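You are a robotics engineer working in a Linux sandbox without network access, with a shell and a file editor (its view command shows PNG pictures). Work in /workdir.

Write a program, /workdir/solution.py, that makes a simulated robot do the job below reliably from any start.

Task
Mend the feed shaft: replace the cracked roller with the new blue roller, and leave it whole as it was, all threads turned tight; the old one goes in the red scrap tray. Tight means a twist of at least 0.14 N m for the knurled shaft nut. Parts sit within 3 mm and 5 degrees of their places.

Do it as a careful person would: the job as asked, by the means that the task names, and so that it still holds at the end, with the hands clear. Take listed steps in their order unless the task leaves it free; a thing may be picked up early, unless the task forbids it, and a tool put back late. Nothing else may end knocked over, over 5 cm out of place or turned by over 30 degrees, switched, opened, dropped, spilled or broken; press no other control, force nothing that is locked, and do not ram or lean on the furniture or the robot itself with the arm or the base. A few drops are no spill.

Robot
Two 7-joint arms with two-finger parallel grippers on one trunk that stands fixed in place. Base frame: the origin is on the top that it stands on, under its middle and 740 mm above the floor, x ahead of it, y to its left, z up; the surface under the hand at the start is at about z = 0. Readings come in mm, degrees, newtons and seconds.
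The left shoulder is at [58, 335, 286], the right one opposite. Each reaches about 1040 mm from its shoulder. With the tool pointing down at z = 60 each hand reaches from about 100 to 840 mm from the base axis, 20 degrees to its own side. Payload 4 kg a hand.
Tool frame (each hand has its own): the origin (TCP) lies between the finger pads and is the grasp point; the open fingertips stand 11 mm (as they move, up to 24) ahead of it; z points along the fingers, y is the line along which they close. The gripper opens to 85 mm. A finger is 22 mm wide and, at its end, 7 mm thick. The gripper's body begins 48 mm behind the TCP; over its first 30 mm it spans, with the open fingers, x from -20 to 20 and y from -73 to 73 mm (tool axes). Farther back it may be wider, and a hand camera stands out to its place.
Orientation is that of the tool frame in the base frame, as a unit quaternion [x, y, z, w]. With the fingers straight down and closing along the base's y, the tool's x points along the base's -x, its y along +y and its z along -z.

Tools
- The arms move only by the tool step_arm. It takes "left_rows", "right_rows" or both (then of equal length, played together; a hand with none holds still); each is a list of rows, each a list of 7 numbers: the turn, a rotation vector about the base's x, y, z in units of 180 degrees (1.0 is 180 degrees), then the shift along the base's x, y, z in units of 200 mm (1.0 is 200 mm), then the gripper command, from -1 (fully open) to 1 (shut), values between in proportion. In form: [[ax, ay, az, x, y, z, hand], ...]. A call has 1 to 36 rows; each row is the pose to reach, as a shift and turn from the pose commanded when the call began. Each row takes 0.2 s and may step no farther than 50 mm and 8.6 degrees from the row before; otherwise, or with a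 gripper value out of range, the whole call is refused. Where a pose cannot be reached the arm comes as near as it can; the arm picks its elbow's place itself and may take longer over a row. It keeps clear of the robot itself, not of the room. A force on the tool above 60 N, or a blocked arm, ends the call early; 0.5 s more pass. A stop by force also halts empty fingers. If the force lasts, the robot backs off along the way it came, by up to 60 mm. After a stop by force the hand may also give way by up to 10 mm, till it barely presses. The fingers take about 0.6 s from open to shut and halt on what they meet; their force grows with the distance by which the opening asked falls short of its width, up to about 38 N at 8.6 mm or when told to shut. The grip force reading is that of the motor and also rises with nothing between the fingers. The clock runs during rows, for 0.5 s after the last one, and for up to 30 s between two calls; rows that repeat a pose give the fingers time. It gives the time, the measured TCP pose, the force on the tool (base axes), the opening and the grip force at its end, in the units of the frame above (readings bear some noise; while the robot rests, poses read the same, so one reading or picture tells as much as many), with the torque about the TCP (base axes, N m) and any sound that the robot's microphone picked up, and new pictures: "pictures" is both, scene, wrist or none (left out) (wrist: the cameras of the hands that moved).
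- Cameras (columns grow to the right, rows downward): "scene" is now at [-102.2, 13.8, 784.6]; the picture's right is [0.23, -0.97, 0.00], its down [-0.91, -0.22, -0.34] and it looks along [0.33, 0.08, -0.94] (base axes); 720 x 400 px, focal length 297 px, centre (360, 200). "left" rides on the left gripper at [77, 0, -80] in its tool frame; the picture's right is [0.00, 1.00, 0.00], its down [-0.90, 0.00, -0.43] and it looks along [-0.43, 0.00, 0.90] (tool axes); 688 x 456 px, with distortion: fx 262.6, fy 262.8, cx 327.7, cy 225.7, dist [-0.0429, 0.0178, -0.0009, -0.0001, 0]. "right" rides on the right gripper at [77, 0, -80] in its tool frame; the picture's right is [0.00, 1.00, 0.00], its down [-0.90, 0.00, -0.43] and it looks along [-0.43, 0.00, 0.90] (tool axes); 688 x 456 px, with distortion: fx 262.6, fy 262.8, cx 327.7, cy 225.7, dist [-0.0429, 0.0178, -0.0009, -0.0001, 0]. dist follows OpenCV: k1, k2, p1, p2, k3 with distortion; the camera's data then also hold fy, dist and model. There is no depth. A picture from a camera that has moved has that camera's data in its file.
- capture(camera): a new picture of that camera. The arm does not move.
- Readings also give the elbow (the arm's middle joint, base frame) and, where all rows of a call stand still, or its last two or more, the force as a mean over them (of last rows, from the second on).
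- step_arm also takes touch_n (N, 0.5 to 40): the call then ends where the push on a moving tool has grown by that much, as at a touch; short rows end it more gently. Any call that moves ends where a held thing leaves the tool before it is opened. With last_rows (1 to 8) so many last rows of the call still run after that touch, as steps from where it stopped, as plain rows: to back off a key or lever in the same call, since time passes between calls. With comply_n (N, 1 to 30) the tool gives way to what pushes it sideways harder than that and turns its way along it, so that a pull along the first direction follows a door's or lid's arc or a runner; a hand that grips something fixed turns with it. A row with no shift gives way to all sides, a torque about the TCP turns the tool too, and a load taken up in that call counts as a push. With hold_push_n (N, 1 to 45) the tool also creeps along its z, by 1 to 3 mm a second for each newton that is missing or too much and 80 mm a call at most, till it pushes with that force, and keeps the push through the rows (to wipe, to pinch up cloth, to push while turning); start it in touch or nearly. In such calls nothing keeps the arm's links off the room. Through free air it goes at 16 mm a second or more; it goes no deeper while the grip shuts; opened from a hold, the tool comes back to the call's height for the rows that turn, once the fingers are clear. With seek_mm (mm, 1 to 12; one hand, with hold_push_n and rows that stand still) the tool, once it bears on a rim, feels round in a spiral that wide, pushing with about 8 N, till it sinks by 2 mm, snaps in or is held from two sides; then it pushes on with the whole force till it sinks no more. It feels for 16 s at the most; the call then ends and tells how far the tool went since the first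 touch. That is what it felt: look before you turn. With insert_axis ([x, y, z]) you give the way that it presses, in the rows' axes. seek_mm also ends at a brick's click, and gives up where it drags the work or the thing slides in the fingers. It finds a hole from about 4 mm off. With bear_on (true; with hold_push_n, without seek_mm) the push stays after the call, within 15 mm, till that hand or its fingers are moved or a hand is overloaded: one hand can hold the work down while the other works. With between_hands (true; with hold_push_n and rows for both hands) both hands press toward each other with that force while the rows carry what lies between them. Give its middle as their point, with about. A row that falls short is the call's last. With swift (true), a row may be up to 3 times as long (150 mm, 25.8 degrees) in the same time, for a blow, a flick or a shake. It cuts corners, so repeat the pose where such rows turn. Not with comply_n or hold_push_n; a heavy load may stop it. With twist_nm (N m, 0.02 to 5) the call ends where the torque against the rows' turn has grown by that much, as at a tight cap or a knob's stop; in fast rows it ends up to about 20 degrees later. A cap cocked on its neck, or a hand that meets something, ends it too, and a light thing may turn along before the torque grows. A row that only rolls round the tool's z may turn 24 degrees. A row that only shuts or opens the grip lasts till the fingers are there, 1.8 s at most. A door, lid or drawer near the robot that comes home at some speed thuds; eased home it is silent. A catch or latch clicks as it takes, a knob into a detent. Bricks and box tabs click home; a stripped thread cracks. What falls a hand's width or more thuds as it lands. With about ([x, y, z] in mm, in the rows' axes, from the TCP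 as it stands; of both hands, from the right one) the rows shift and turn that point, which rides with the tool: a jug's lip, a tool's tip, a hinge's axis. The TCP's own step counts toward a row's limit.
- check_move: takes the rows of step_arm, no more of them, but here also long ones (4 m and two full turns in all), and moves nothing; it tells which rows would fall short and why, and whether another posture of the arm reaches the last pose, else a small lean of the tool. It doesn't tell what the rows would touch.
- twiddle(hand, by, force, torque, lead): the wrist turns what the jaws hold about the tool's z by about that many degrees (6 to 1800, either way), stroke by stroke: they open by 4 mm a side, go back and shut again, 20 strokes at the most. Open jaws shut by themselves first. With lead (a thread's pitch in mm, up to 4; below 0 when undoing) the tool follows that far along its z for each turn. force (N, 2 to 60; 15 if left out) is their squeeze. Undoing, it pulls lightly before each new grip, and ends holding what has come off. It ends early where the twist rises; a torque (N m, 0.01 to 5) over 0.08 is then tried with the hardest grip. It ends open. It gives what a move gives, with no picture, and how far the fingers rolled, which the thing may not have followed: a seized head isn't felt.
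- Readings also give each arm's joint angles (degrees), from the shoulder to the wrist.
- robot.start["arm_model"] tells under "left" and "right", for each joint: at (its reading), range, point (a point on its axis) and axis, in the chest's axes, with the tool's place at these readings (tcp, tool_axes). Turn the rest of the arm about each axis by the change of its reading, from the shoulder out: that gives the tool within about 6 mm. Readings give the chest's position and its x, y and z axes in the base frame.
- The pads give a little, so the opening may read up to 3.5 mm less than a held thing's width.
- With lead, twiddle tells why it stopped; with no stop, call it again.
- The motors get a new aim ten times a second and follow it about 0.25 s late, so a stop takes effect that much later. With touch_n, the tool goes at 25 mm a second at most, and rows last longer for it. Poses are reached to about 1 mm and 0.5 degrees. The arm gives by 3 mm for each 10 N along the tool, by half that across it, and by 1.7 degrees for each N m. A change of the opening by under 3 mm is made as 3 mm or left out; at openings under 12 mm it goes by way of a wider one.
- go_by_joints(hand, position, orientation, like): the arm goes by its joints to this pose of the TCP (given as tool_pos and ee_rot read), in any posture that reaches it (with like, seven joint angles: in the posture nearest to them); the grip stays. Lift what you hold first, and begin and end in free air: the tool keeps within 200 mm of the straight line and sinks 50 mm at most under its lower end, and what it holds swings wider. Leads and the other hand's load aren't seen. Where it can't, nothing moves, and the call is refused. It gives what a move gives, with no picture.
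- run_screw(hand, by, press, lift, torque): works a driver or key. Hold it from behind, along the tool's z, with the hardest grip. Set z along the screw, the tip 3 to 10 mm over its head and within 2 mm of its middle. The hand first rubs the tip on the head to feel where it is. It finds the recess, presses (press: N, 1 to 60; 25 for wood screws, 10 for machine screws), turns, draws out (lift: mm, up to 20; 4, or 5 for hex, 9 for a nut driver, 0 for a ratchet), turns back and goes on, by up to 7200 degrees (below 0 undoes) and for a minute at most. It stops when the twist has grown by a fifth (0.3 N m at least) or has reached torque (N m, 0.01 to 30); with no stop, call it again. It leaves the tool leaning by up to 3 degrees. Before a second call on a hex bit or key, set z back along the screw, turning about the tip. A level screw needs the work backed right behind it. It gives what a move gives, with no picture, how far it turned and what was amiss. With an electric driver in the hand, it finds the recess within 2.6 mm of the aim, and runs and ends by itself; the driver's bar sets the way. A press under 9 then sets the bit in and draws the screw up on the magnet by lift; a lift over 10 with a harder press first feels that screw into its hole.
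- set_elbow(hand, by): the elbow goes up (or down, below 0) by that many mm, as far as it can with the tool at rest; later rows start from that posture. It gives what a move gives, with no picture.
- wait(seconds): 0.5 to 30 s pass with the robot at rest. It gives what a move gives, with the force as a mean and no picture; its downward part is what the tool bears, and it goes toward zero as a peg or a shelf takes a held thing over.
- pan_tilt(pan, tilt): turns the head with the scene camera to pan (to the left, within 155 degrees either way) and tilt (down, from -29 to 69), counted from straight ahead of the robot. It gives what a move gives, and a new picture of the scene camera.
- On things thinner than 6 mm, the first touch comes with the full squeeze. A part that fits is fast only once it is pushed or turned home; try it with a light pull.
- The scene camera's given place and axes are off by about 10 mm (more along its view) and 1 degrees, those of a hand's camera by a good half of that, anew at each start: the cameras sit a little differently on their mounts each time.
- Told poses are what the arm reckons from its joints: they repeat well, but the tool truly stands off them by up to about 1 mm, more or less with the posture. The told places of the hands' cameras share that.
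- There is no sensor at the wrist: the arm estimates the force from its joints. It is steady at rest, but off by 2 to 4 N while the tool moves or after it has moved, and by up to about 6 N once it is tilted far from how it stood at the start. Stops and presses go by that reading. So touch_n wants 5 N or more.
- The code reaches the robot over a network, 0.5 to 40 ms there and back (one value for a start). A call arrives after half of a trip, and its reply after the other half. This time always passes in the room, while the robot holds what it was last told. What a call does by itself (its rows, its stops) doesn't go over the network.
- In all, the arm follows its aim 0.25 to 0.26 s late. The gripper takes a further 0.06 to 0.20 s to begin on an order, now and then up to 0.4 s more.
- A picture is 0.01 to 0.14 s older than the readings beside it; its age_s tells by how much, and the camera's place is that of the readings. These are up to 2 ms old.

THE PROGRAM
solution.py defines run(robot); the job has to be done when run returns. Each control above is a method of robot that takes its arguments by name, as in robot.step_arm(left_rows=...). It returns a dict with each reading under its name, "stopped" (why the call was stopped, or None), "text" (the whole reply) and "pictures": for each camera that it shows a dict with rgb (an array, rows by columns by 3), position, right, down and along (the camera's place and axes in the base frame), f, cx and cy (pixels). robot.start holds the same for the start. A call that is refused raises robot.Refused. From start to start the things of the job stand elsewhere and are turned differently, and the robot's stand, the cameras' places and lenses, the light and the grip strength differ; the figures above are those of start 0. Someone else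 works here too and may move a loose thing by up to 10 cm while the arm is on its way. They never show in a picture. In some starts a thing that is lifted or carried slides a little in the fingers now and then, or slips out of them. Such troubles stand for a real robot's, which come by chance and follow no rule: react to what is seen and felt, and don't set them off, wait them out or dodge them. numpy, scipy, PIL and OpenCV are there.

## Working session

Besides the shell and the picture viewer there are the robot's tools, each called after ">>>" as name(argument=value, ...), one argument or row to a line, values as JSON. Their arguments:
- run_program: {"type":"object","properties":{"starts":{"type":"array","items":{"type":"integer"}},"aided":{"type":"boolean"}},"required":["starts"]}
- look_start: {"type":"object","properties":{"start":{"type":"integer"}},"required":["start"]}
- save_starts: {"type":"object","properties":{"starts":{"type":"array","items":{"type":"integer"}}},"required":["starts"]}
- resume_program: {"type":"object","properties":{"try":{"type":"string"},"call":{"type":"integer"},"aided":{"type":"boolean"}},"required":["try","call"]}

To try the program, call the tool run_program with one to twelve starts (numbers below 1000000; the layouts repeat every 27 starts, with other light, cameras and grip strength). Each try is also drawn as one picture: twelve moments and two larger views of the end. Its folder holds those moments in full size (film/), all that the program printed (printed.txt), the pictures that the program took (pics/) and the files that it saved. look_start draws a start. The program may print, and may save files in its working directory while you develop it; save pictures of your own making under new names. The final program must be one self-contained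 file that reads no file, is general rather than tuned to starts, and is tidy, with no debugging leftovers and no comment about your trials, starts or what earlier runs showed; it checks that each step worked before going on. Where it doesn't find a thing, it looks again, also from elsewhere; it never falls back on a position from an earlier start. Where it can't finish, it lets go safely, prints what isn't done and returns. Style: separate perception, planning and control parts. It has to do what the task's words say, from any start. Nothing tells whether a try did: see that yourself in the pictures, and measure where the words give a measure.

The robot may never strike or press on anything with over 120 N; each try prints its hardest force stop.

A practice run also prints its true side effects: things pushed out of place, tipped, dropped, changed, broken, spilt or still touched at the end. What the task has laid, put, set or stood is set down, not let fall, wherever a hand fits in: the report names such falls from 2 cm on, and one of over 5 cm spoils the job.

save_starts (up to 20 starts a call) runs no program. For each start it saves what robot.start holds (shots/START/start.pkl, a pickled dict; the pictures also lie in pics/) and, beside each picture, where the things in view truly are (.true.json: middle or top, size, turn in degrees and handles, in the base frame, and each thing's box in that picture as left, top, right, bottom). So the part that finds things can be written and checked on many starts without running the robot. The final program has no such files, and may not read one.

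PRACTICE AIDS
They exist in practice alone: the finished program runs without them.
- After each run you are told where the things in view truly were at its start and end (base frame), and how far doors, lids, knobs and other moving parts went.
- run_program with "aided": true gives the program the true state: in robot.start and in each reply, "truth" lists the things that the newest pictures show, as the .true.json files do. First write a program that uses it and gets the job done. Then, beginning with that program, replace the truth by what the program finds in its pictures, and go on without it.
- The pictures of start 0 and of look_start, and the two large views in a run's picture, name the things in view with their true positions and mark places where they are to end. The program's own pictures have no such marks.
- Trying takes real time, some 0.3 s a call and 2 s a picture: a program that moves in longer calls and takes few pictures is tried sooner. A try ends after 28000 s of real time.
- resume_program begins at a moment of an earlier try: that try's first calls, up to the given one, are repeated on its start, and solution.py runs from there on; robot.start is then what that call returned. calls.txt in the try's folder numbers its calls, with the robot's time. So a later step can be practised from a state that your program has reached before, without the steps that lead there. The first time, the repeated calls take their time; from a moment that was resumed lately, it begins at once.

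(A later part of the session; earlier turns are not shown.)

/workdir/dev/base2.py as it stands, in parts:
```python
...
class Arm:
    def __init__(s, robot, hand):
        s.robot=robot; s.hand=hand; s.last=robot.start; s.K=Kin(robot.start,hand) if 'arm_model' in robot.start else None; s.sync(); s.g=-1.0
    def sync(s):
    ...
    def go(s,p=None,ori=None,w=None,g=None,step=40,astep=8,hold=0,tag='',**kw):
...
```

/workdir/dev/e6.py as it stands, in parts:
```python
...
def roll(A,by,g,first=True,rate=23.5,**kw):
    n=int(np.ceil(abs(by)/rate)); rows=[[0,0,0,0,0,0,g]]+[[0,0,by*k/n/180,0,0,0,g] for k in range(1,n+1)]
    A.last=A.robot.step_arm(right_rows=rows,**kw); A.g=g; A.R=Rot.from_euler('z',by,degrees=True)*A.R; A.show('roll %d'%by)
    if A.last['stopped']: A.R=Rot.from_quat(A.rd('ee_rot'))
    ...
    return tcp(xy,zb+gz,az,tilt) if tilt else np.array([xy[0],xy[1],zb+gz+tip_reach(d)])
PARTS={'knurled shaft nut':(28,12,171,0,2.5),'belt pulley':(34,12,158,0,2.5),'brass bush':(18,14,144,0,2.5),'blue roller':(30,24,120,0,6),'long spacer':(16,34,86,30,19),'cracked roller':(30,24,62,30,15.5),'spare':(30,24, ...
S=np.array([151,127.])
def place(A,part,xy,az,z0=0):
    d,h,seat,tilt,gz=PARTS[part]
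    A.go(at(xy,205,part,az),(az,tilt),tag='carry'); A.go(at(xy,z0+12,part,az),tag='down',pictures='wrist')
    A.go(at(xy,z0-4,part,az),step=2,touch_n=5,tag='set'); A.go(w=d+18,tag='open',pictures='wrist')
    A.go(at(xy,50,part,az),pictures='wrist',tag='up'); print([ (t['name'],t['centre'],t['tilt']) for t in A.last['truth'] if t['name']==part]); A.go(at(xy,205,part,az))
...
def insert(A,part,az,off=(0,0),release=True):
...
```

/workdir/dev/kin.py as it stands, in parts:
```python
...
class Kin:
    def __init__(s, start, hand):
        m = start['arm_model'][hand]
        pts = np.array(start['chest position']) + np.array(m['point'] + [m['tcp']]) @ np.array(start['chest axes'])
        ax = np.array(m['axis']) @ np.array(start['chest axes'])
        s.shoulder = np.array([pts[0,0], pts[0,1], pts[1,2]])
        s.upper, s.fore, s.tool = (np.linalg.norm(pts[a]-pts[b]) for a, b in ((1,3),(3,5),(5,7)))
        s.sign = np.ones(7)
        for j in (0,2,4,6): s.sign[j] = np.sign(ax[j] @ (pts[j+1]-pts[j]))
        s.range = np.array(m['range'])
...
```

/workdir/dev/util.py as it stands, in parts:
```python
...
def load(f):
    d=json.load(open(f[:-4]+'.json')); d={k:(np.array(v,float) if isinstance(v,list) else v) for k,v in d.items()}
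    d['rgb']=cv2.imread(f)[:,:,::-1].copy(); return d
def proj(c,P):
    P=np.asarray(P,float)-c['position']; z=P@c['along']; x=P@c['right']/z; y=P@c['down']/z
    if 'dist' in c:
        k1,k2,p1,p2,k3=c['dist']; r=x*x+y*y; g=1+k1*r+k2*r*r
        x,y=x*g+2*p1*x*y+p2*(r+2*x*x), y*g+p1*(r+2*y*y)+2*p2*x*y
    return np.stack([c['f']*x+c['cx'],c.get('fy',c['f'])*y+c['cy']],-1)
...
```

View /workdir/runs/008_start0/film.png

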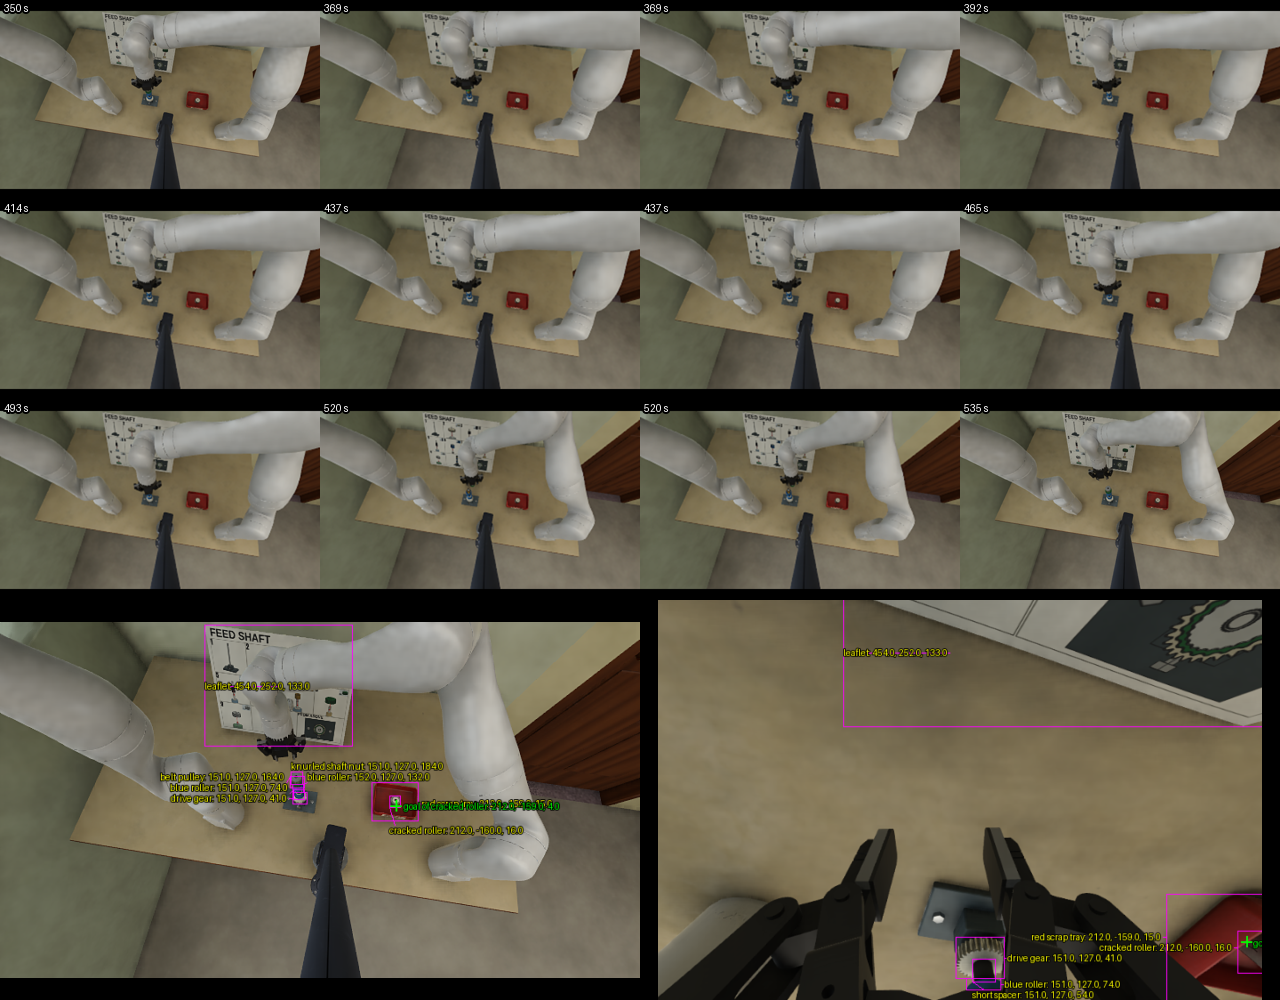

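```bash
mkdir -p /workdir/src; cd /workdir; cat > src/a_model.py <<'E'
"""Mend the feed shaft: swap the cracked roller for the spare blue one.

The nut is unscrewed, the parts above the cracked roller are stood on the table, the cracked
roller is set in the scrap tray, and the shaft is built up again with the spare in its place.

The file has five parts: model, perception, planning, control and the job itself.
Lengths are in mm and angles in degrees, in the base frame.

A pose of a hand is an array (x, y, z, azimuth, tilt): the place of its grip point, the
direction in which its camera stands out, and how far its wrist leans that way.
"""
from dataclasses import dataclass
from functools import cached_property
from typing import Optional

import cv2
import numpy as np
from scipy.optimize import least_squares
from scipy.spatial.transform import Rotation

# ======================================================================================
# Model: the things of the job, the robot's shape and reach, and what stands where
# ======================================================================================


@dataclass(frozen=True)
class Part:
    """A ring that sits on the shaft."""
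    name: str
    colour: str
    diameter: float
    height: float
    seat: float            # height of its underside when it is in its place
    finger_gap: float      # the fingertips stay this far above its underside
    hub: float = 0.0       # radius of its white hub, if it has one

    @property
    def opening(self):
        """The jaws' opening for coming at it or letting it go."""
        return self.diameter + 14


NUT = Part("shaft nut", "steel", 28, 12, 171, 2.5)
PULLEY = Part("belt pulley", "green", 34, 12, 158, 2.5)
BUSH = Part("brass bush", "brass", 18, 14, 144, 2.5)
ROLLER = Part("upper roller", "blue", 30, 24, 120, 5, hub=9.8)
SPACER = Part("long spacer", "black", 16, 34, 86, 7)
CRACKED = Part("cracked roller", "grey", 30, 24, 62, 4, hub=9.8)
SPARE = Part("new roller", "blue", 30, 24, 62, 4, hub=9.8)

BORE = 4.2                                  # radius of every part's bore
SHAFT_TOP = 183.0
SHAFT_SHOULDER = 169.0                      # where the threaded end widens to the plain shaft
THREAD_START = 178.5                        # the nut's underside as it rests on the thread
PITCH = 1.25
PLATE = np.array([50.0, 35.0, 8.0])         # half length, half width, height
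TRAY = np.array([65.0, 50.0, 30.0])
TRAY_FLOOR = 4.0
LEAFLET = np.array([210.0, 96.5, 265.0])    # it leans back over its whole depth

HANDS = ("left", "right")
GRIP_AHEAD = 16.0                           # from the TCP along the fingers to the grip point
PALM_BEHIND = 48.0
UP = np.array([0.0, 0.0, 1.0])


def wrap(angle):
    return (angle + 180) % 360 - 180


def heading(angle):
    """Level unit vectors in these directions."""
    a = np.radians(angle)
    return np.stack([np.cos(a), np.sin(a), np.zeros_like(a)], -1)


def unit(v):
    return v / np.maximum(np.linalg.norm(v, axis=-1, keepdims=True), 1e-9)


def grid(*axes):
    """Every combination of the axes' values, one to a row."""
    return np.stack(np.meshgrid(*map(np.atleast_1d, axes), indexing="ij"), -1).reshape(-1, len(axes)).astype(float)


def placed(places, points):
    """Points of a thing's own frame, with the thing at each of the places (x, y, yaw)."""
    p = np.asarray(places, float)[..., None, :]
    return (p * [1, 1, 0] + points[:, :1] * heading(p[..., 2]) + points[:, 1:2] * heading(p[..., 2] + 90)
            + points[:, 2:] * UP)


def local(points, place):
    """Points in the frame of a thing at the place (x, y, yaw)."""
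    return (points - [place[0], place[1], 0]) @ np.stack([heading(place[2]), heading(place[2] + 90), UP], -1)


def tool_frames(poses):
    """The TCP and the tool's axes (as columns) at each pose."""
    poses = np.asarray(poses, float)
    out, tilt = heading(poses[..., 3]), np.radians(poses[..., 4:5])
    x = out * np.cos(tilt) - UP * np.sin(tilt)
    z = -out * np.sin(tilt) - UP * np.cos(tilt)
    return poses[..., :3] - GRIP_AHEAD * z, np.stack([x, np.cross(z, x), z], -1)


def fingertip_reach(opening):
    """How far the fingertips stand ahead of the grip point."""
    return np.interp(opening, [0, 28, 34, 42, 60, 85], [24.3, 24, 23.4, 22.4, 19.5, 11]) - GRIP_AHEAD


def hand_balls(opening):
    """Balls (x, y, z, radius in the tool frame) that cover the wrist, the camera and the fingers."""
    tip, half, knuckle = fingertip_reach(opening) + GRIP_AHEAD, opening / 2, 28 + 0.3 * opening
    balls = [(84, 0, -88, 22), (55, 0, -108, 14), (52, 22, -152, 26), (52, -22, -152, 26), (0, 0, -70, 21),
             (0, 0, -118, 40), (0, 0, -165, 46), (0, 0, -215, 46), (0, 0, -262, 46), (0, 0, -310, 56)]
    finger = [(7, half + 3.5, tip - 4, 4.5), (-7, half + 3.5, tip - 4, 4.5), (0, half + 6, tip - 18, 11),
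              (0, half + 11, tip - 36, 14), (0, (half + knuckle) / 2 + 8, tip - 58, 19),
              (0, knuckle, -68, 20), (0, 22, -80, 21)]
    return np.array(balls + [(x, side * y, z, r) for side in (1, -1) for x, y, z, r in finger])


@dataclass
class Hold:
    """How a part sits in the jaws.

    It is upright when the tool has this tilt. The middle of its underside then lies `out`
    from the grip point toward the camera's side, and `below` under it.
    """
    part: Part
    tilt: float
    out: float
    below: float

    @classmethod
    def usual(cls, part, tilt):
        t = np.radians(tilt)
        return cls(part, tilt, 0.0, part.finger_gap + fingertip_reach(part.diameter) * np.cos(t) + 11 * abs(np.sin(t)))

    def pose(self, xy, z, azimuth):
        """The hand's pose that has the part upright over xy with its underside at z."""
        x, y, _ = np.r_[xy[:2], 0] - self.out * heading(azimuth)
        return np.array([x, y, z + self.below, azimuth, self.tilt])

    def base(self, pose):
        """The middle of the part's underside, with the hand at a pose of the hold's tilt."""
        return pose[:3] + self.out * heading(pose[3]) - self.below * UP


@dataclass
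class Rest:
    """Where a loose part is: on what height, and the direction of its axis if it lies on its side."""
    xy: np.ndarray
    floor: float = 0.0
    lying: Optional[float] = None

    def centre(self, part):
        return np.r_[self.xy, self.floor + (part.height if self.lying is None else part.diameter) / 2]

    def axis(self):
        return UP if self.lying is None else heading(self.lying)


class Linkage:
    """An arm's reach, reckoned with its elbow straight up."""

    def __init__(self, start, hand):
        model, chest = start["arm_model"][hand], np.array(start["chest axes"])
        points = start["chest position"] + np.array(list(model["point"]) + [model["tcp"]]) @ chest
        self.shoulder = np.r_[points[0, :2], points[1, 2]]
        self.upper, self.fore, self.tool = (np.linalg.norm(points[j] - points[j + 2]) for j in (1, 3, 5))
        self.limits = np.abs(model["range"]).max(1)

    def solve(self, poses):
        """The joint angles, the elbow, the wrist, and the room in degrees to the nearest joint limit."""
        tcp, axes = tool_frames(poses)
        wrist = tcp - self.tool * axes[..., 2]
        x, y, z = np.moveaxis(wrist - self.shoulder, -1, 0)
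        radius, swing = np.hypot(x, y), np.degrees(np.arctan2(y, x))
        cosine = (radius ** 2 + z ** 2 - self.upper ** 2 - self.fore ** 2) / (2 * self.upper * self.fore)
        bend = np.arccos(np.clip(cosine, -1, 1))
        lean = np.arctan2(radius, z) - np.arctan2(self.fore * np.sin(bend), self.upper + self.fore * np.cos(bend))
        forearm = tool_frames(np.stack([x, y, z, swing, np.degrees(lean + bend)], -1))[1] * [1, -1, -1]
        m = np.swapaxes(forearm, -1, -2) @ axes
        angles = np.degrees(np.stack([np.radians(swing), lean, 0 * lean, bend, np.arctan2(m[..., 1, 2], m[..., 0, 2]),
                                      np.arccos(np.clip(m[..., 2, 2], -1, 1)),
                                      np.arctan2(m[..., 2, 1], m[..., 2, 0])], -1))
        elbow = self.shoulder + self.upper * (heading(swing) * np.sin(lean)[..., None] + UP * np.cos(lean)[..., None])
        room = np.minimum.reduce([(self.limits - np.abs(angles)).min(-1), angles[..., 3] - 20, (radius - 100) / 4])
        return angles, elbow, wrist, room

    def unwound(self, pose):
        """The same pose, its azimuth counted so that the last joint never has to pass its end."""
        swing = self.solve(pose)[0][0]
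        return np.r_[pose[:3], swing + wrap(pose[3] - swing), pose[4]]


def to_post(points, xy, radius, top):
    """Signed distance to an upright cylinder; the next two do the same for a box and a rod."""
    out = np.hypot(points[..., 0] - xy[0], points[..., 1] - xy[1]) - radius
    above = points[..., 2] - top
    return np.hypot(np.maximum(out, 0), np.maximum(above, 0)) + np.minimum(np.maximum(out, above), 0)


def to_box(points, place, size, bottom=-50.0):
    p = local(points, place)
    x, y = np.abs(p[..., 0]) - size[0], np.abs(p[..., 1]) - size[1]
    z = np.maximum(p[..., 2] - size[2], bottom - p[..., 2])
    outside = np.sqrt(np.maximum(x, 0) ** 2 + np.maximum(y, 0) ** 2 + np.maximum(z, 0) ** 2)
    return outside + np.minimum(np.maximum(np.maximum(x, y), z), 0)


def to_rod(points, a, b, radius):
    a, along = np.asarray(a, float), np.subtract(b, a)
    share = np.clip((points - a) @ along / (along @ along), 0, 1)
    return np.linalg.norm(points - a - share[..., None] * along, axis=-1) - radius


class World:
    """What stands where, as far as it is known. Places are (x, y, yaw)."""

    def __init__(self, linkages):
        self.linkages = linkages
        self.table = self.table_size = self.shaft = self.tray = self.leaflet = None
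        self.stack = [CRACKED, SPACER, ROLLER, BUSH, PULLEY, NUT]
        self.loose = {}     # part: Rest
        self.arms = {}      # hand: (elbow, TCP, tool axes, opening)

    def distance(self, points, skip=()):
        """Signed distance to the nearest thing, leaving out the parts, hands or names in `skip`."""
        found = [self._to_mast(points), self._to_leaflet(points), self._to_wall(points)]
        if "tray" not in skip:
            inside = to_box(points, self.tray, [TRAY[0] - 3, TRAY[1] - 3, 500], TRAY_FLOOR - 20)
            found.append(np.maximum(to_box(points, self.tray, TRAY), -inside))
        if "plate" not in skip:
            found.append(to_box(points, self.shaft, PLATE))
        if "shaft" not in skip:
            found += [to_post(points, self.shaft, 27, 46), to_post(points, self.shaft, 8, SHAFT_TOP)]
            if self.stack:
                found.append(to_post(points, self.shaft, 17, self.stack[-1].seat + self.stack[-1].height))
        for part, rest in self.loose.items():
            if part not in skip:
                radius = part.diameter / 2 if rest.lying is None else np.hypot(part.diameter, part.height) / 2
                found.append(to_post(points, rest.xy, radius, 2 * rest.centre(part)[2] - rest.floor))
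        for hand, linkage in self.linkages.items():
            found += [to_post(points, linkage.shoulder, 48, 290),
                      to_rod(points, linkage.shoulder - 36 * UP, linkage.shoulder, 64)]
            if hand not in skip:
                elbow, tcp, axes, _ = self.arms[hand]
                wrist = tcp - linkage.tool * axes[:, 2]
                found += [to_rod(points, linkage.shoulder, elbow, 55), to_rod(points, elbow, wrist, 50),
                          to_rod(points, wrist, tcp - 100 * axes[:, 2], 60),
                          np.linalg.norm(points - tcp - axes @ [15, 0, -60], axis=-1) - 100]
        return np.minimum.reduce(found)

    def inside_table(self, points):
        """How far within the table's edge the points lie."""
        return (self.table_size - np.abs(local(points, self.table)[..., :2])).min(-1)

    def floor(self, points):
        """The height of what a part would stand on at these points."""
        low = points * [1, 1, 0]
        return np.select([to_box(low, self.tray, TRAY) < 0, to_box(low, self.shaft, PLATE) < 0],
                         [TRAY_FLOOR, PLATE[2]], 0.0)

    def table_points(self, step, edge):
        """A grid over the table's top that keeps `edge` from its rim."""
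        x, y = (np.arange(edge - half, half - edge, step) for half in self.table_size)
        return placed(self.table, grid(x, y, 0))

    def in_sight(self, eye, points, skip=()):
        """Whether no known thing stands between the eye and each of the points."""
        rays = eye + np.linspace(0.1, 0.97, 36)[:, None, None] * (points - eye)
        return self.distance(rays, skip).min(0) > 0

    @staticmethod
    def _to_mast(points):
        return np.minimum.reduce([to_post(points, (0, 0), 48, 85), to_box(points, (-20, 0, 0), (102, 32, 114), 86),
                                  to_rod(points, (0, 0, 110), (-115, 0, 650), 22)])

    def _to_leaflet(self, points):
        p, depth = local(points, self.leaflet), 2 * LEAFLET[1]
        face = (p[..., 2] * depth - (p[..., 1] + LEAFLET[1]) * LEAFLET[2]) / np.hypot(depth, LEAFLET[2])
        return np.maximum(face, to_box(points, self.leaflet, LEAFLET))

    def _to_wall(self, points):
        """A wall may stand at the table's edge behind the leaflet."""
        return self.table_size[1] - 20 - local(points, self.table)[..., 1]
E
cat > src/b_perception.py <<'E'


# ======================================================================================
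# Perception: shapes of known size are fitted to the colours and edges of the pictures
# ======================================================================================


def ramp(x, zero, one):
    return np.clip((x - zero) / (one - zero), 0, 1)


def maximise(score, start, spans, steps, rounds=3):
    """The best values and their score: a grid round the start, then finer grids round the best."""
    best, spans, steps = np.array(start, float), np.array(spans, float), np.array(steps, float)
    for _ in range(rounds):
        counts = np.round(spans / steps)
        trials = best + grid(*(np.arange(-n, n + 1) for n in counts)) * steps
        scores = np.concatenate([score(trials[i:i + 4000]) for i in range(0, len(trials), 4000)])
        best, spans, steps = trials[scores.argmax()], np.minimum(spans, steps), steps / 3
    return best, scores.max()


class Camera:
    """A camera's place and lens."""

    def __init__(self, lens, position, axes):
        self.lens, self.position, self.axes = lens, position, axes

    @classmethod
    def of(cls, picture):
        axes = np.stack([picture["right"], picture["down"], picture["along"]], -1).astype(float)
        lens = {key: picture[key] for key in ("f", "fy", "cx", "cy", "dist") if key in picture}
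        lens["size"] = np.array(picture["rgb"].shape[1::-1])
        return cls(lens, np.array(picture["position"], float), axes)

    def remounted(self, error):
        """The camera as it truly sits, given its mount's shift and turn in its own axes."""
        turn = Rotation.from_rotvec(error[3:], degrees=True).as_matrix()
        return Camera(self.lens, self.position + self.axes @ error[:3], self.axes @ turn)

    def project(self, points):
        p = (points - self.position) @ self.axes
        x, y = np.clip(np.moveaxis(p[..., :2] / np.maximum(p[..., 2:], 1e-3), -1, 0), -3, 3)
        k1, k2, p1, p2, _ = self.lens.get("dist", np.zeros(5))
        r = x * x + y * y
        gain = 1 + k1 * r + k2 * r * r
        u = x * gain + 2 * p1 * x * y + p2 * (r + 2 * x * x)
        v = y * gain + 2 * p2 * x * y + p1 * (r + 2 * y * y)
        return np.stack([self.lens["f"] * u + self.lens["cx"],
                         self.lens.get("fy", self.lens["f"]) * v + self.lens["cy"]], -1)

    def frames(self, points, margin=2):
        """Whether the points lie within the picture."""
        pixels = self.project(points)
        return ((pixels > margin) & (pixels < self.lens["size"] - 1 - margin)).all(-1)


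class View:
    """A picture. Colours are judged against the table's own, which takes out the light's tint."""

    def __init__(self, picture, camera, table_points, fingers=()):
        self.camera = camera
        self.rgb = cv2.GaussianBlur(picture["rgb"][..., :3].astype(np.float32), (0, 0), 0.8) + 4
        self.free = np.ones(self.rgb.shape[:2], np.float32)
        for *centre, radius in fingers:
            depth = (centre - camera.position) @ camera.axes[:, 2]
            if depth > 2 * radius:
                u, v = camera.project(np.array(centre))
                cv2.circle(self.free, (int(u), int(v)), int(radius * camera.lens["f"] / depth), 0, -1)
        shown = table_points[self.sample(self.free, table_points) > 0.99]
        colours = self.sample(self.rgb, shown) if len(shown) > 20 else self.rgb[self.free > 0]
        self.table_colour = np.median(colours, 0)
        self._maps = {}

    def sample(self, image, points):
        """The image's values at these points of the room; 0 outside the picture."""
        return self.sample_pixels(image, self.camera.project(points))

    @staticmethod
    def sample_pixels(image, pixels):
        flat = pixels.reshape(-1, 2).astype(np.float32)
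        padded = np.resize(flat, (len(flat) // 1024 + 1, 1024, 2)) if len(flat) else np.zeros((1, 1, 2), np.float32)
        values = cv2.remap(image, padded, None, cv2.INTER_LINEAR).reshape(-1, *image.shape[2:])
        return values[:len(flat)].reshape(pixels.shape[:-1] + image.shape[2:])

    @cached_property
    def tones(self):
        """Redness, blueness and lightness beside the table's, as logarithms."""
        r, g, b = np.moveaxis(np.log(self.rgb / self.table_colour), -1, 0)
        return cv2.GaussianBlur(r - g, (0, 0), 0.8), cv2.GaussianBlur(b - g, (0, 0), 0.8), g

    @cached_property
    def slopes(self):
        image = self.rgb / self.table_colour
        return cv2.Sobel(image, -1, 1, 0, scale=1 / 8), cv2.Sobel(image, -1, 0, 1, scale=1 / 8)

    def colour(self, name):
        """How much each pixel looks like this colour, from 0 to 1."""
        if name not in self._maps:
            red, blue, light = self.tones
            tests = {
                "table": [(red, -0.06, -0.03), (red, 0.2, 0.12), (blue, 0.12, 0.06), (blue, -0.25, -0.15),
                          (light, -1.6, -1.2)],
                "card": [(red, 0, -0.04), (red, -0.25, -0.18), (blue, 0.1, 0.15), (light, -0.6, -0.3)],
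                "plate": [(red, -0.08, -0.14), (red, -0.5, -0.4), (blue, 0.15, 0.25), (light, 0.3, 0.1)],
                "red": [(red, 0.35, 0.55), (blue, -0.25, -0.1)],
                "blue": [(red, -0.28, -0.42), (blue, 0.25, 0.4)],
                "green": [(red, -0.22, -0.36), (blue, 0.25, 0.12)],
                "brass": [(red, -0.15, -0.05), (red, 0.55, 0.4), (blue, -0.14, -0.26)],
                "steel": [(red, 0, -0.05), (red, -0.32, -0.24), (blue, 0.1, 0.2), (light, -1.1, -0.7)],
                "grey": [(red, 0.45, 0.3), (red, -0.25, -0.15), (blue, 0.04, 0.1), (light, -1.5, -1.1)],
                "black": [(red, -0.35, -0.25), (red, 0.3, 0.2), (blue, -0.35, -0.2), (light, -0.8, -1.2)],
            }[name]
            self._maps[name] = np.prod([ramp(*test) for test in tests], 0).astype(np.float32)
        return self._maps[name]

    def shows(self, name, points):
        return self.sample(self.colour(name), points)

    def edge(self, points, tangents):
        """How strong an edge runs through each point in the given direction."""
        pixels = self.camera.project(points)
        along = unit(self.camera.project(points + 0.3 * tangents) - pixels)
        across = sum(sign * self.sample_pixels(slope, pixels) * along[..., k:k + 1]
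                     for sign, slope, k in zip((1, -1), self.slopes, (1, 0)))
        return np.sqrt(np.linalg.norm(across, axis=-1))


def circle(radius, z, start=0, end=360, count=20):
    """Points on an arc round the z axis."""
    return radius * heading(np.linspace(start, end, count, endpoint=end - start < 360)) + z * UP


def outline(half_x, half_y, z, step=12):
    """Points round a level rectangle."""
    x, y = (np.linspace(-half, half, int(2 * half / step) + 1) for half in (half_x, half_y))
    return np.vstack([grid(x, [-half_y, half_y], z), grid([-half_x, half_x], y, z)])


def find_table(view):
    """The table's place and half size, as the smallest rectangle round its colour."""
    step, ticks = 6, np.arange(-1200, 1200, 6)
    points = grid(ticks, ticks, 0).reshape(len(ticks), len(ticks), 3)
    mask = (cv2.GaussianBlur(view.shows("table", points), (0, 0), 1.5) > 0.6).astype(np.uint8)
    mask = cv2.morphologyEx(mask, cv2.MORPH_OPEN, np.ones((7, 7), np.uint8))
    _, labels = cv2.connectedComponents(mask)
    near = np.bincount(labels[(np.linalg.norm(points, axis=-1) < 500) & (mask > 0)], minlength=1)
    top = points[np.isin(labels, np.flatnonzero(near * step ** 2 > 100 ** 2))]
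    if len(top) == 0:
        return None
    (x, y), size, yaw = cv2.minAreaRect(top[:, :2].astype(np.float32))
    return np.array([x, y, yaw]), np.array(size) / 2


def facing(table, size, yaw):
    """The same table, described with its y axis as near as can be to that of a thing with this yaw."""
    quarters = int(round(wrap(yaw - table[2]) / 90))
    return table + [0, 0, 90 * quarters], size[::-1] if quarters % 2 else size


def score_shaft(view, xy):
    """How well a green pulley, over a blue roller, on the grey plate, shows at each xy."""
    toward = view.camera.position[:2] - xy
    places = np.c_[xy, np.degrees(np.arctan2(toward[:, 1], toward[:, 0]))]
    pulley = np.vstack([circle(16.5, z, -70, 70, 7) for z in (161, 167)])
    roller = np.vstack([circle(15, z, -60, 60, 5) for z in (123, 130)])
    green, blue, plate = (view.shows(name, placed(places, points)).mean(-1) for name, points in
                          (("green", pulley), ("blue", roller), ("plate", circle(31, PLATE[2], -100, 100, 9))))
    return np.sqrt(green) * (blue + plate) / 2


def score_plate(view, places):
    inner, outer = (placed(places, outline(PLATE[0] + d, PLATE[1] + d, PLATE[2] / 2)) for d in (-5, 5))
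    return (view.shows("plate", inner) * (1 - view.shows("plate", outer))).mean(-1)


def score_tray(view, places):
    inner = view.shows("red", placed(places, outline(TRAY[0] - 4, TRAY[1] - 4, TRAY[2])))
    outer = np.minimum(*(view.shows("red", placed(places, outline(TRAY[0] + 4, TRAY[1] + 4, z))) for z in (0, TRAY[2])))
    return (inner - outer).mean(-1)


def score_leaflet(view, places, margin):
    """How well the card's face shows at each place, with the table beside its foot and its sides."""
    length = np.hypot(2 * LEAFLET[1], LEAFLET[2])

    def on_card(across_and_up):
        across, share = across_and_up[:, 0], across_and_up[:, 1] / length
        return placed(places, np.stack([across, (2 * share - 1) * LEAFLET[1], share * LEAFLET[2]], -1))

    def rim(out):
        across, up = np.linspace(-190, 190, 14), np.linspace(15, length - 15, 9)
        return on_card(np.vstack([grid(across, -out), grid([-LEAFLET[0] - out, LEAFLET[0] + out], up),
                                  grid(across[::2], length + out)]))

    inner, outer = rim(-margin), rim(margin)
    beside = view.shows("table", outer) + 0.5 * view.sample(view.free, outer) * (1 - view.shows("card", outer))
    return (view.shows("card", inner) * beside - view.shows("table", inner)).mean(-1)


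def survey(view, world):
    """Fill in the table, shaft, tray and leaflet from a wide picture. Tells whether all were found."""
    table = find_table(view)
    if table is None:
        return False
    world.table, world.table_size = table

    def best_of(score, spots, yaws, spans, steps):
        trials = np.array([(*spot[:2], yaw) for spot in spots for yaw in yaws]).reshape(-1, 3)
        if len(trials) == 0:
            return None, 0.0
        scores = np.concatenate([score(trials[i:i + 4000]) for i in range(0, len(trials), 4000)])
        return maximise(score, trials[scores.argmax()], spans, steps)

    spots = world.table_points(6, 30)
    shaft, shaft_fit = best_of(lambda p: score_shaft(view, p[:, :2]), spots, [0], [6, 6, 0], [2, 2, 1])
    shaft = maximise(lambda p: score_plate(view, p), shaft, [6, 6, 90], [3, 3, 6])[0]
    spots = world.table_points(10, 30)
    tray, tray_fit = best_of(lambda p: score_tray(view, p), spots[view.shows("red", spots + 20 * UP) > 0.3],
                             range(0, 180, 10), [9, 9, 9], [3, 3, 3])
    spots = world.table_points(16, 50)
    leaflet, leaflet_fit = best_of(lambda p: score_leaflet(view, p, 16),
                                   spots[view.shows("card", spots + LEAFLET[2] / 2 * UP) > 0.3],
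                                   range(-180, 180, 6), [12, 12, 6], [6, 6, 2])
    if min(shaft_fit, tray_fit, leaflet_fit) < 0.3:
        return False
    world.shaft, world.tray = shaft, tray
    world.leaflet = maximise(lambda p: score_leaflet(view, p, 6), leaflet, [16, 16, 4], [4, 4, 1])[0]
    world.table, world.table_size = facing(*table, leaflet[2])
    return True
E
cat > dev/ld.py <<'E'
import sys,pickle,glob,json,time,os
sys.path.insert(0,'/workdir/dev')
import util
_src=''.join(open(f).read() for f in sorted(glob.glob('/workdir/src/[a-e]_*.py')))
open('/tmp/all.py','w').write(_src); exec(compile(_src,'/tmp/all.py','exec'))
np.set_printoptions(suppress=True,linewidth=220,precision=2)
def start(s): return pickle.load(open(f'/workdir/shots/{s}/start.pkl','rb'))
def layout(s):
    th={}
    for c in ['scene','left','right']:
        for t in json.load(open(f'/workdir/shots/{s}/pics/000_{c}.true.json'))['things']:
            th[(t['name'],tuple(t.get('centre',t.get('top'))))]=t
    L=list(th.values()); g=lambda n:[t for t in L if t['name']==n]; pl=lambda t:np.array([*t.get('centre',t.get('top'))[:2],t['yaw']])
    return dict(shaft=pl(g('knurled shaft nut')[0]),leaflet=pl(g('leaflet')[0]),tray=pl(g('feed scrap')[0]),spare=pl([t for t in g('blue roller') if t['centre'][2]<20][0]))
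def draw(im,cam,P,col,closed=True):
    cv2.polylines(im,[(cam.project(np.array(P,float))*16).astype(np.int32)],closed,col,1,cv2.LINE_AA,4)
def rect(h,z): return np.array([[-h[0],-h[1],z],[h[0],-h[1],z],[h[0],h[1],z],[-h[0],h[1],z]],float)
def dense(P):
    return np.vstack([np.linspace(a,b,12) for a,b in zip(P,np.roll(P,-1,0))])
def drawworld(im,cam,w):
    if w.table is not None: draw(im,cam,dense(placed(w.table,rect(w.table_size,0))),(0,255,255))
    if w.shaft is None: return
    draw(im,cam,dense(placed(w.shaft,rect(PLATE,8))),(255,255,0)); draw(im,cam,placed(w.shaft,circle(14,183)),(255,0,255)); draw(im,cam,dense(placed(w.tray,rect(TRAY,30))),(0,255,0))
    L=rect(LEAFLET,0); L[2:,2]=265; draw(im,cam,dense(placed(w.leaflet,L)),(255,0,0))
def sheet(ims,cols,out='/workdir/pics/m.png',sc=1):
    ims=list(ims)
    while len(ims)%cols: ims.append(np.zeros_like(ims[0]))
    cv2.imwrite(out,cv2.resize(np.vstack([np.hstack(ims[i:i+cols]) for i in range(0,len(ims),cols)])[:,:,::-1],None,fx=sc,fy=sc,interpolation=cv2.INTER_AREA if sc<1 else cv2.INTER_CUBIC))
E
cat > dev/t4.py <<'E'
exec(open('/workdir/dev/ld.py').read())
ims=[]
for s in range(27):
    st=start(s); p=st['pictures']['scene']; L=layout(s); t=time.time()
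    v=View(p,Camera.of(p),grid(np.arange(100,300,10),np.arange(-250,250,10),0)); w=World({}); ok=survey(v,w)
    im=p['rgb'].copy(); drawworld(im,v.camera,w); ims.append(im)
    if not ok: print(s,'FAILED'); continue
    d=lambda k,per:np.r_[(getattr(w,k)-L[k])[:2],(getattr(w,k)[2]-L[k][2]+per/2)%per-per/2].round()
    print(s,'shaft',d('shaft',180),'tray',d('tray',180),'leaf',d('leaflet',360),'table',w.table.round(),w.table_size.round(),'fit',score_shaft(v,w.shaft[None,:2]),score_plate(v,w.shaft[None]),score_tray(v,w.tray[None]),score_leaflet(v,w.leaflet[None],16),round(time.time()-t,1))
sheet(ims[12:],3,sc=.88)
E
python3 dev/t4.py
```

```text
Traceback (most recent call last):
  File "/workdir/dev/t4.py", line 5, in <module>
    v=View(p,Camera.of(p),grid(np.arange(100,300,10),np.arange(-250,250,10),0)); w=World({}); ok=survey(v,w)
                                                                                                 ~~~~~~^^^^^
  File "/tmp/all.py", line 505, in survey
    shaft = maximise(lambda p: score_plate(view, p), shaft, [6, 6, 90], [3, 3, 6])[0]
            ~~~~~~~~^^^^^^^^^^^^^^^^^^^^^^^^^^^^^^^^^^^^^^^^^^^^^^^^^^^^^^^^^^^^^^
  File "/tmp/all.py", line 306, in maximise
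    scores = np.concatenate([score(trials[i:i + 4000]) for i in range(0, len(trials), 4000)])
                             ~~~~~^^^^^^^^^^^^^^^^^^^^
  File "/tmp/all.py", line 505, in <lambda>
    shaft = maximise(lambda p: score_plate(view, p), shaft, [6, 6, 90], [3, 3, 6])[0]
                               ~~~~~~~~~~~^^^^^^^^^
  File "/tmp/all.py", line 462, in score_plate
    return (view.shows("plate", inner) * (1 - view.shows("plate", outer))).mean(-1)
            ~~~~~~~~~~~~~~~~~~~~~~~~~~~^~~~~~~~~~~~~~~~~~~~~~~~~~~~~~~~~~
ValueError: operands could not be broadcast together with shapes (775,28) (775,34) 
```

View /workdir/pics/m.png

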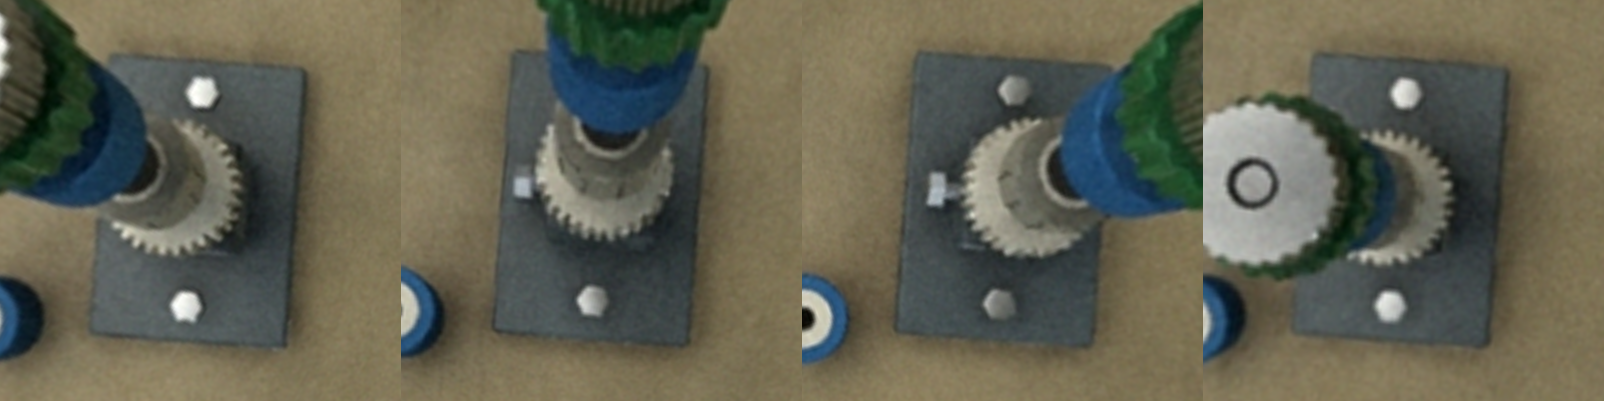

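```bash
cd /workdir; python3 - <<'E'
import re
s=open('src/b_perception.py').read()
s=s.replace('''def outline(half_x, half_y, z, step=12):
    """Points round a level rectangle."""
    x, y = (np.linspace(-half, half, int(2 * half / step) + 1) for half in (half_x, half_y))
    return np.vstack([grid(x, [-half_y, half_y], z), grid([-half_x, half_x], y, z)])''','''def outline(size, out, z):
    """Points along the sides of a level rectangle, moved outward by `out`."""
    x, y = (np.linspace(8 - half, half - 8, 9) for half in size[:2])
    return np.vstack([grid(x, [-size[1] - out, size[1] + out], z), grid([-size[0] - out, size[0] + out], y, z)])''')
s=s.replace("outline(PLATE[0] + d, PLATE[1] + d, PLATE[2] / 2)) for d in (-5, 5))","outline(PLATE, out, PLATE[2] / 2)) for out in (-5, 5))")
s=s.replace("outline(TRAY[0] - 4, TRAY[1] - 4, TRAY[2])","outline(TRAY, -4, TRAY[2])").replace("outline(TRAY[0] + 4, TRAY[1] + 4, z)","outline(TRAY, 4, z)")
open('src/b_perception.py','w').write(s)
E
python3 dev/t4.py
```

```text
0 shaft [ 8. 14.  0.] tray [ 8. 14.  0.] leaf [13. 12. -0.] table [290. 154. -86.] [673. 365.] fit [0.74] [0.88] [1.] [0.7] 0.9
1 shaft [-8. -4. -0.] tray [-3. -7.  2.] leaf [-4. -2.  0.] table [283. 159. -93.] [665. 357.] fit [0.47] [0.75] [1.] [0.8] 0.9
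2 shaft [ 2. 12. -2.] tray [3. 9. 1.] leaf [6. 7. 1.] table [308.  87. 265.] [707. 370.] fit [0.68] [0.74] [0.98] [0.61] 0.9
3 shaft [12. 37. -1.] tray [13. 32. -1.] leaf [23. 34. -0.] table [314. 106. -80.] [798. 403.] fit [0.59] [0.82] [1.] [0.66] 1.1
4 shaft [ 1. -5. -0.] tray [  3. -11.  -1.] leaf [  7. -15.   0.] table [297.  61. -83.] [754. 377.] fit [0.59] [0.81] [0.99] [0.65] 1.1
5 shaft [-3. -6. -5.] tray [-9.  3. -1.] leaf [-8.  2.  1.] table [253.   5. -94.] [685. 349.] fit [0.42] [0.49] [0.83] [0.78] 0.9
6 shaft [1. 0. 2.] tray [-0.  5. -1.] leaf [-1.  6.  2.] table [251.  43. -86.] [694. 357.] fit [0.66] [0.54] [0.97] [0.77] 0.9
7 shaft [-11.   5.  -0.] tray [-15.  10.   0.] leaf [-16.   8.   1.] table [253. 136. -88.] [687. 351.] fit [0.7] [0.56] [0.98] [0.76] 0.8
8 shaft [ 2. -1.  0.] tray [-0. -2.  0.] leaf [ 3. -2.  0.] table [198. 124. 268.] [667. 359.] fit [0.41] [0.58] [0.99] [0.86] 0.8
9 shaft [25. -6. -1.] tray [18. -2. -1.] leaf [22. -8.  0.] table [302.  77. 269.] [654. 359.] fit [0.57] [0.62] [0.97] [0.98] 0.8
10 shaft [-0. -8. -3.] tray [ -8. -15.  -2.] leaf [ -1. -21.  -0.] table [293.  88. 267.] [712. 364.] fit [0.6] [0.63] [0.96] [0.72] 0.9
11 shaft [ 2. 16.  0.] tray [-2. 15.  1.] leaf [-1. 12. -1.] table [311. 107. 264.] [666. 360.] fit [0.65] [0.72] [0.98] [0.89] 0.9
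12 shaft [-17.  13.  -1.] tray [-17.  21.   0.] leaf [-22.  16.   0.] table [ 358. -161.  -71.] [1034.  499.] fit [0.5] [0.62] [0.92] [0.9] 2.3
13 shaft [15. -4. -2.] tray [11. -3. -0.] leaf [14. -3.  0.] table [309.  81. -88.] [671. 361.] fit [0.63] [0.56] [0.92] [0.85] 0.9
14 shaft [ -3. -13.  -1.] tray [ -4. -12.   0.] leaf [ -8. -12.   2.] table [246. 167. -84.] [690. 359.] fit [0.65] [0.59] [0.99] [0.72] 1.0
15 shaft [-12.   9.   1.] tray [-9.  2.  1.] leaf [-7.  5.  1.] table [307. 131. 266.] [738. 379.] fit [0.63] [0.87] [1.] [0.67] 1.1
16 shaft [3. 4. 0.] tray [ 5. -5. -1.] leaf [ 6. -0.  1.] table [209. 168. -85.] [673. 364.] fit [0.51] [0.8] [0.99] [0.49] 0.9
17 shaft [ 4. 13.  0.] tray [-2. 12. -0.] leaf [-4. 10.  1.] table [238.  93. -89.] [636. 343.] fit [0.16] [0.43] [0.83] [0.85] 0.9
18 shaft [14.  8. -1.] tray [17.  5. -1.] leaf [32.  2.  0.] table [ 465. -316.  -33.] [730. 309.] fit [0.62] [0.81] [0.83] [0.49] 0.5
19 shaft [-5. -6.  1.] tray [-10.  -2.   1.] leaf [-7. -5. -0.] table [ 473. -291.  -41.] [664. 384.] fit [0.63] [0.53] [0.94] [0.85] 0.7
20 shaft [ 7.  2. -1.] tray [ 9.  1. -0.] leaf [15. -1. -0.] table [289. -39. -92.] [704. 367.] fit [0.7] [0.77] [1.] [0.58] 0.9
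21 shaft [ 4. 17. -2.] tray [-3. 16. -2.] leaf [ 3. 12. -0.] table [289. 194. 269.] [709. 363.] fit [0.68] [0.76] [1.] [0.76] 1.1
22 shaft [14. 22.  1.] tray [13. 12. -1.] leaf [21. 14.  0.] table [311.  53. -89.] [746. 386.] fit [0.54] [0.66] [0.9] [0.56] 1.0
23 shaft [-17.  28.   1.] tray [-15.  29.   1.] leaf [-20.  36.   2.] table [234. 162. 266.] [691. 352.] fit [0.59] [0.61] [0.82] [0.86] 0.8
24 shaft [ -8. -14.   0.] tray [-11. -10.   0.] leaf [-12. -12.   0.] table [225.  49. 267.] [620. 350.] fit [0.46] [0.8] [0.91] [0.85] 0.8
25 shaft [-7.  2. -2.] tray [-11.  -2.  -2.] leaf [-7. -4. -0.] table [288. 153. -91.] [675. 360.] fit [0.53] [0.63] [0.99] [0.77] 0.9
26 shaft [ 4. -2.  5.] tray [ 2. 12.  0.] leaf [-3.  5.  1.] table [270.  50. -84.] [675. 348.] fit [0.5] [0.47] [0.95] [0.78] 0.8
```

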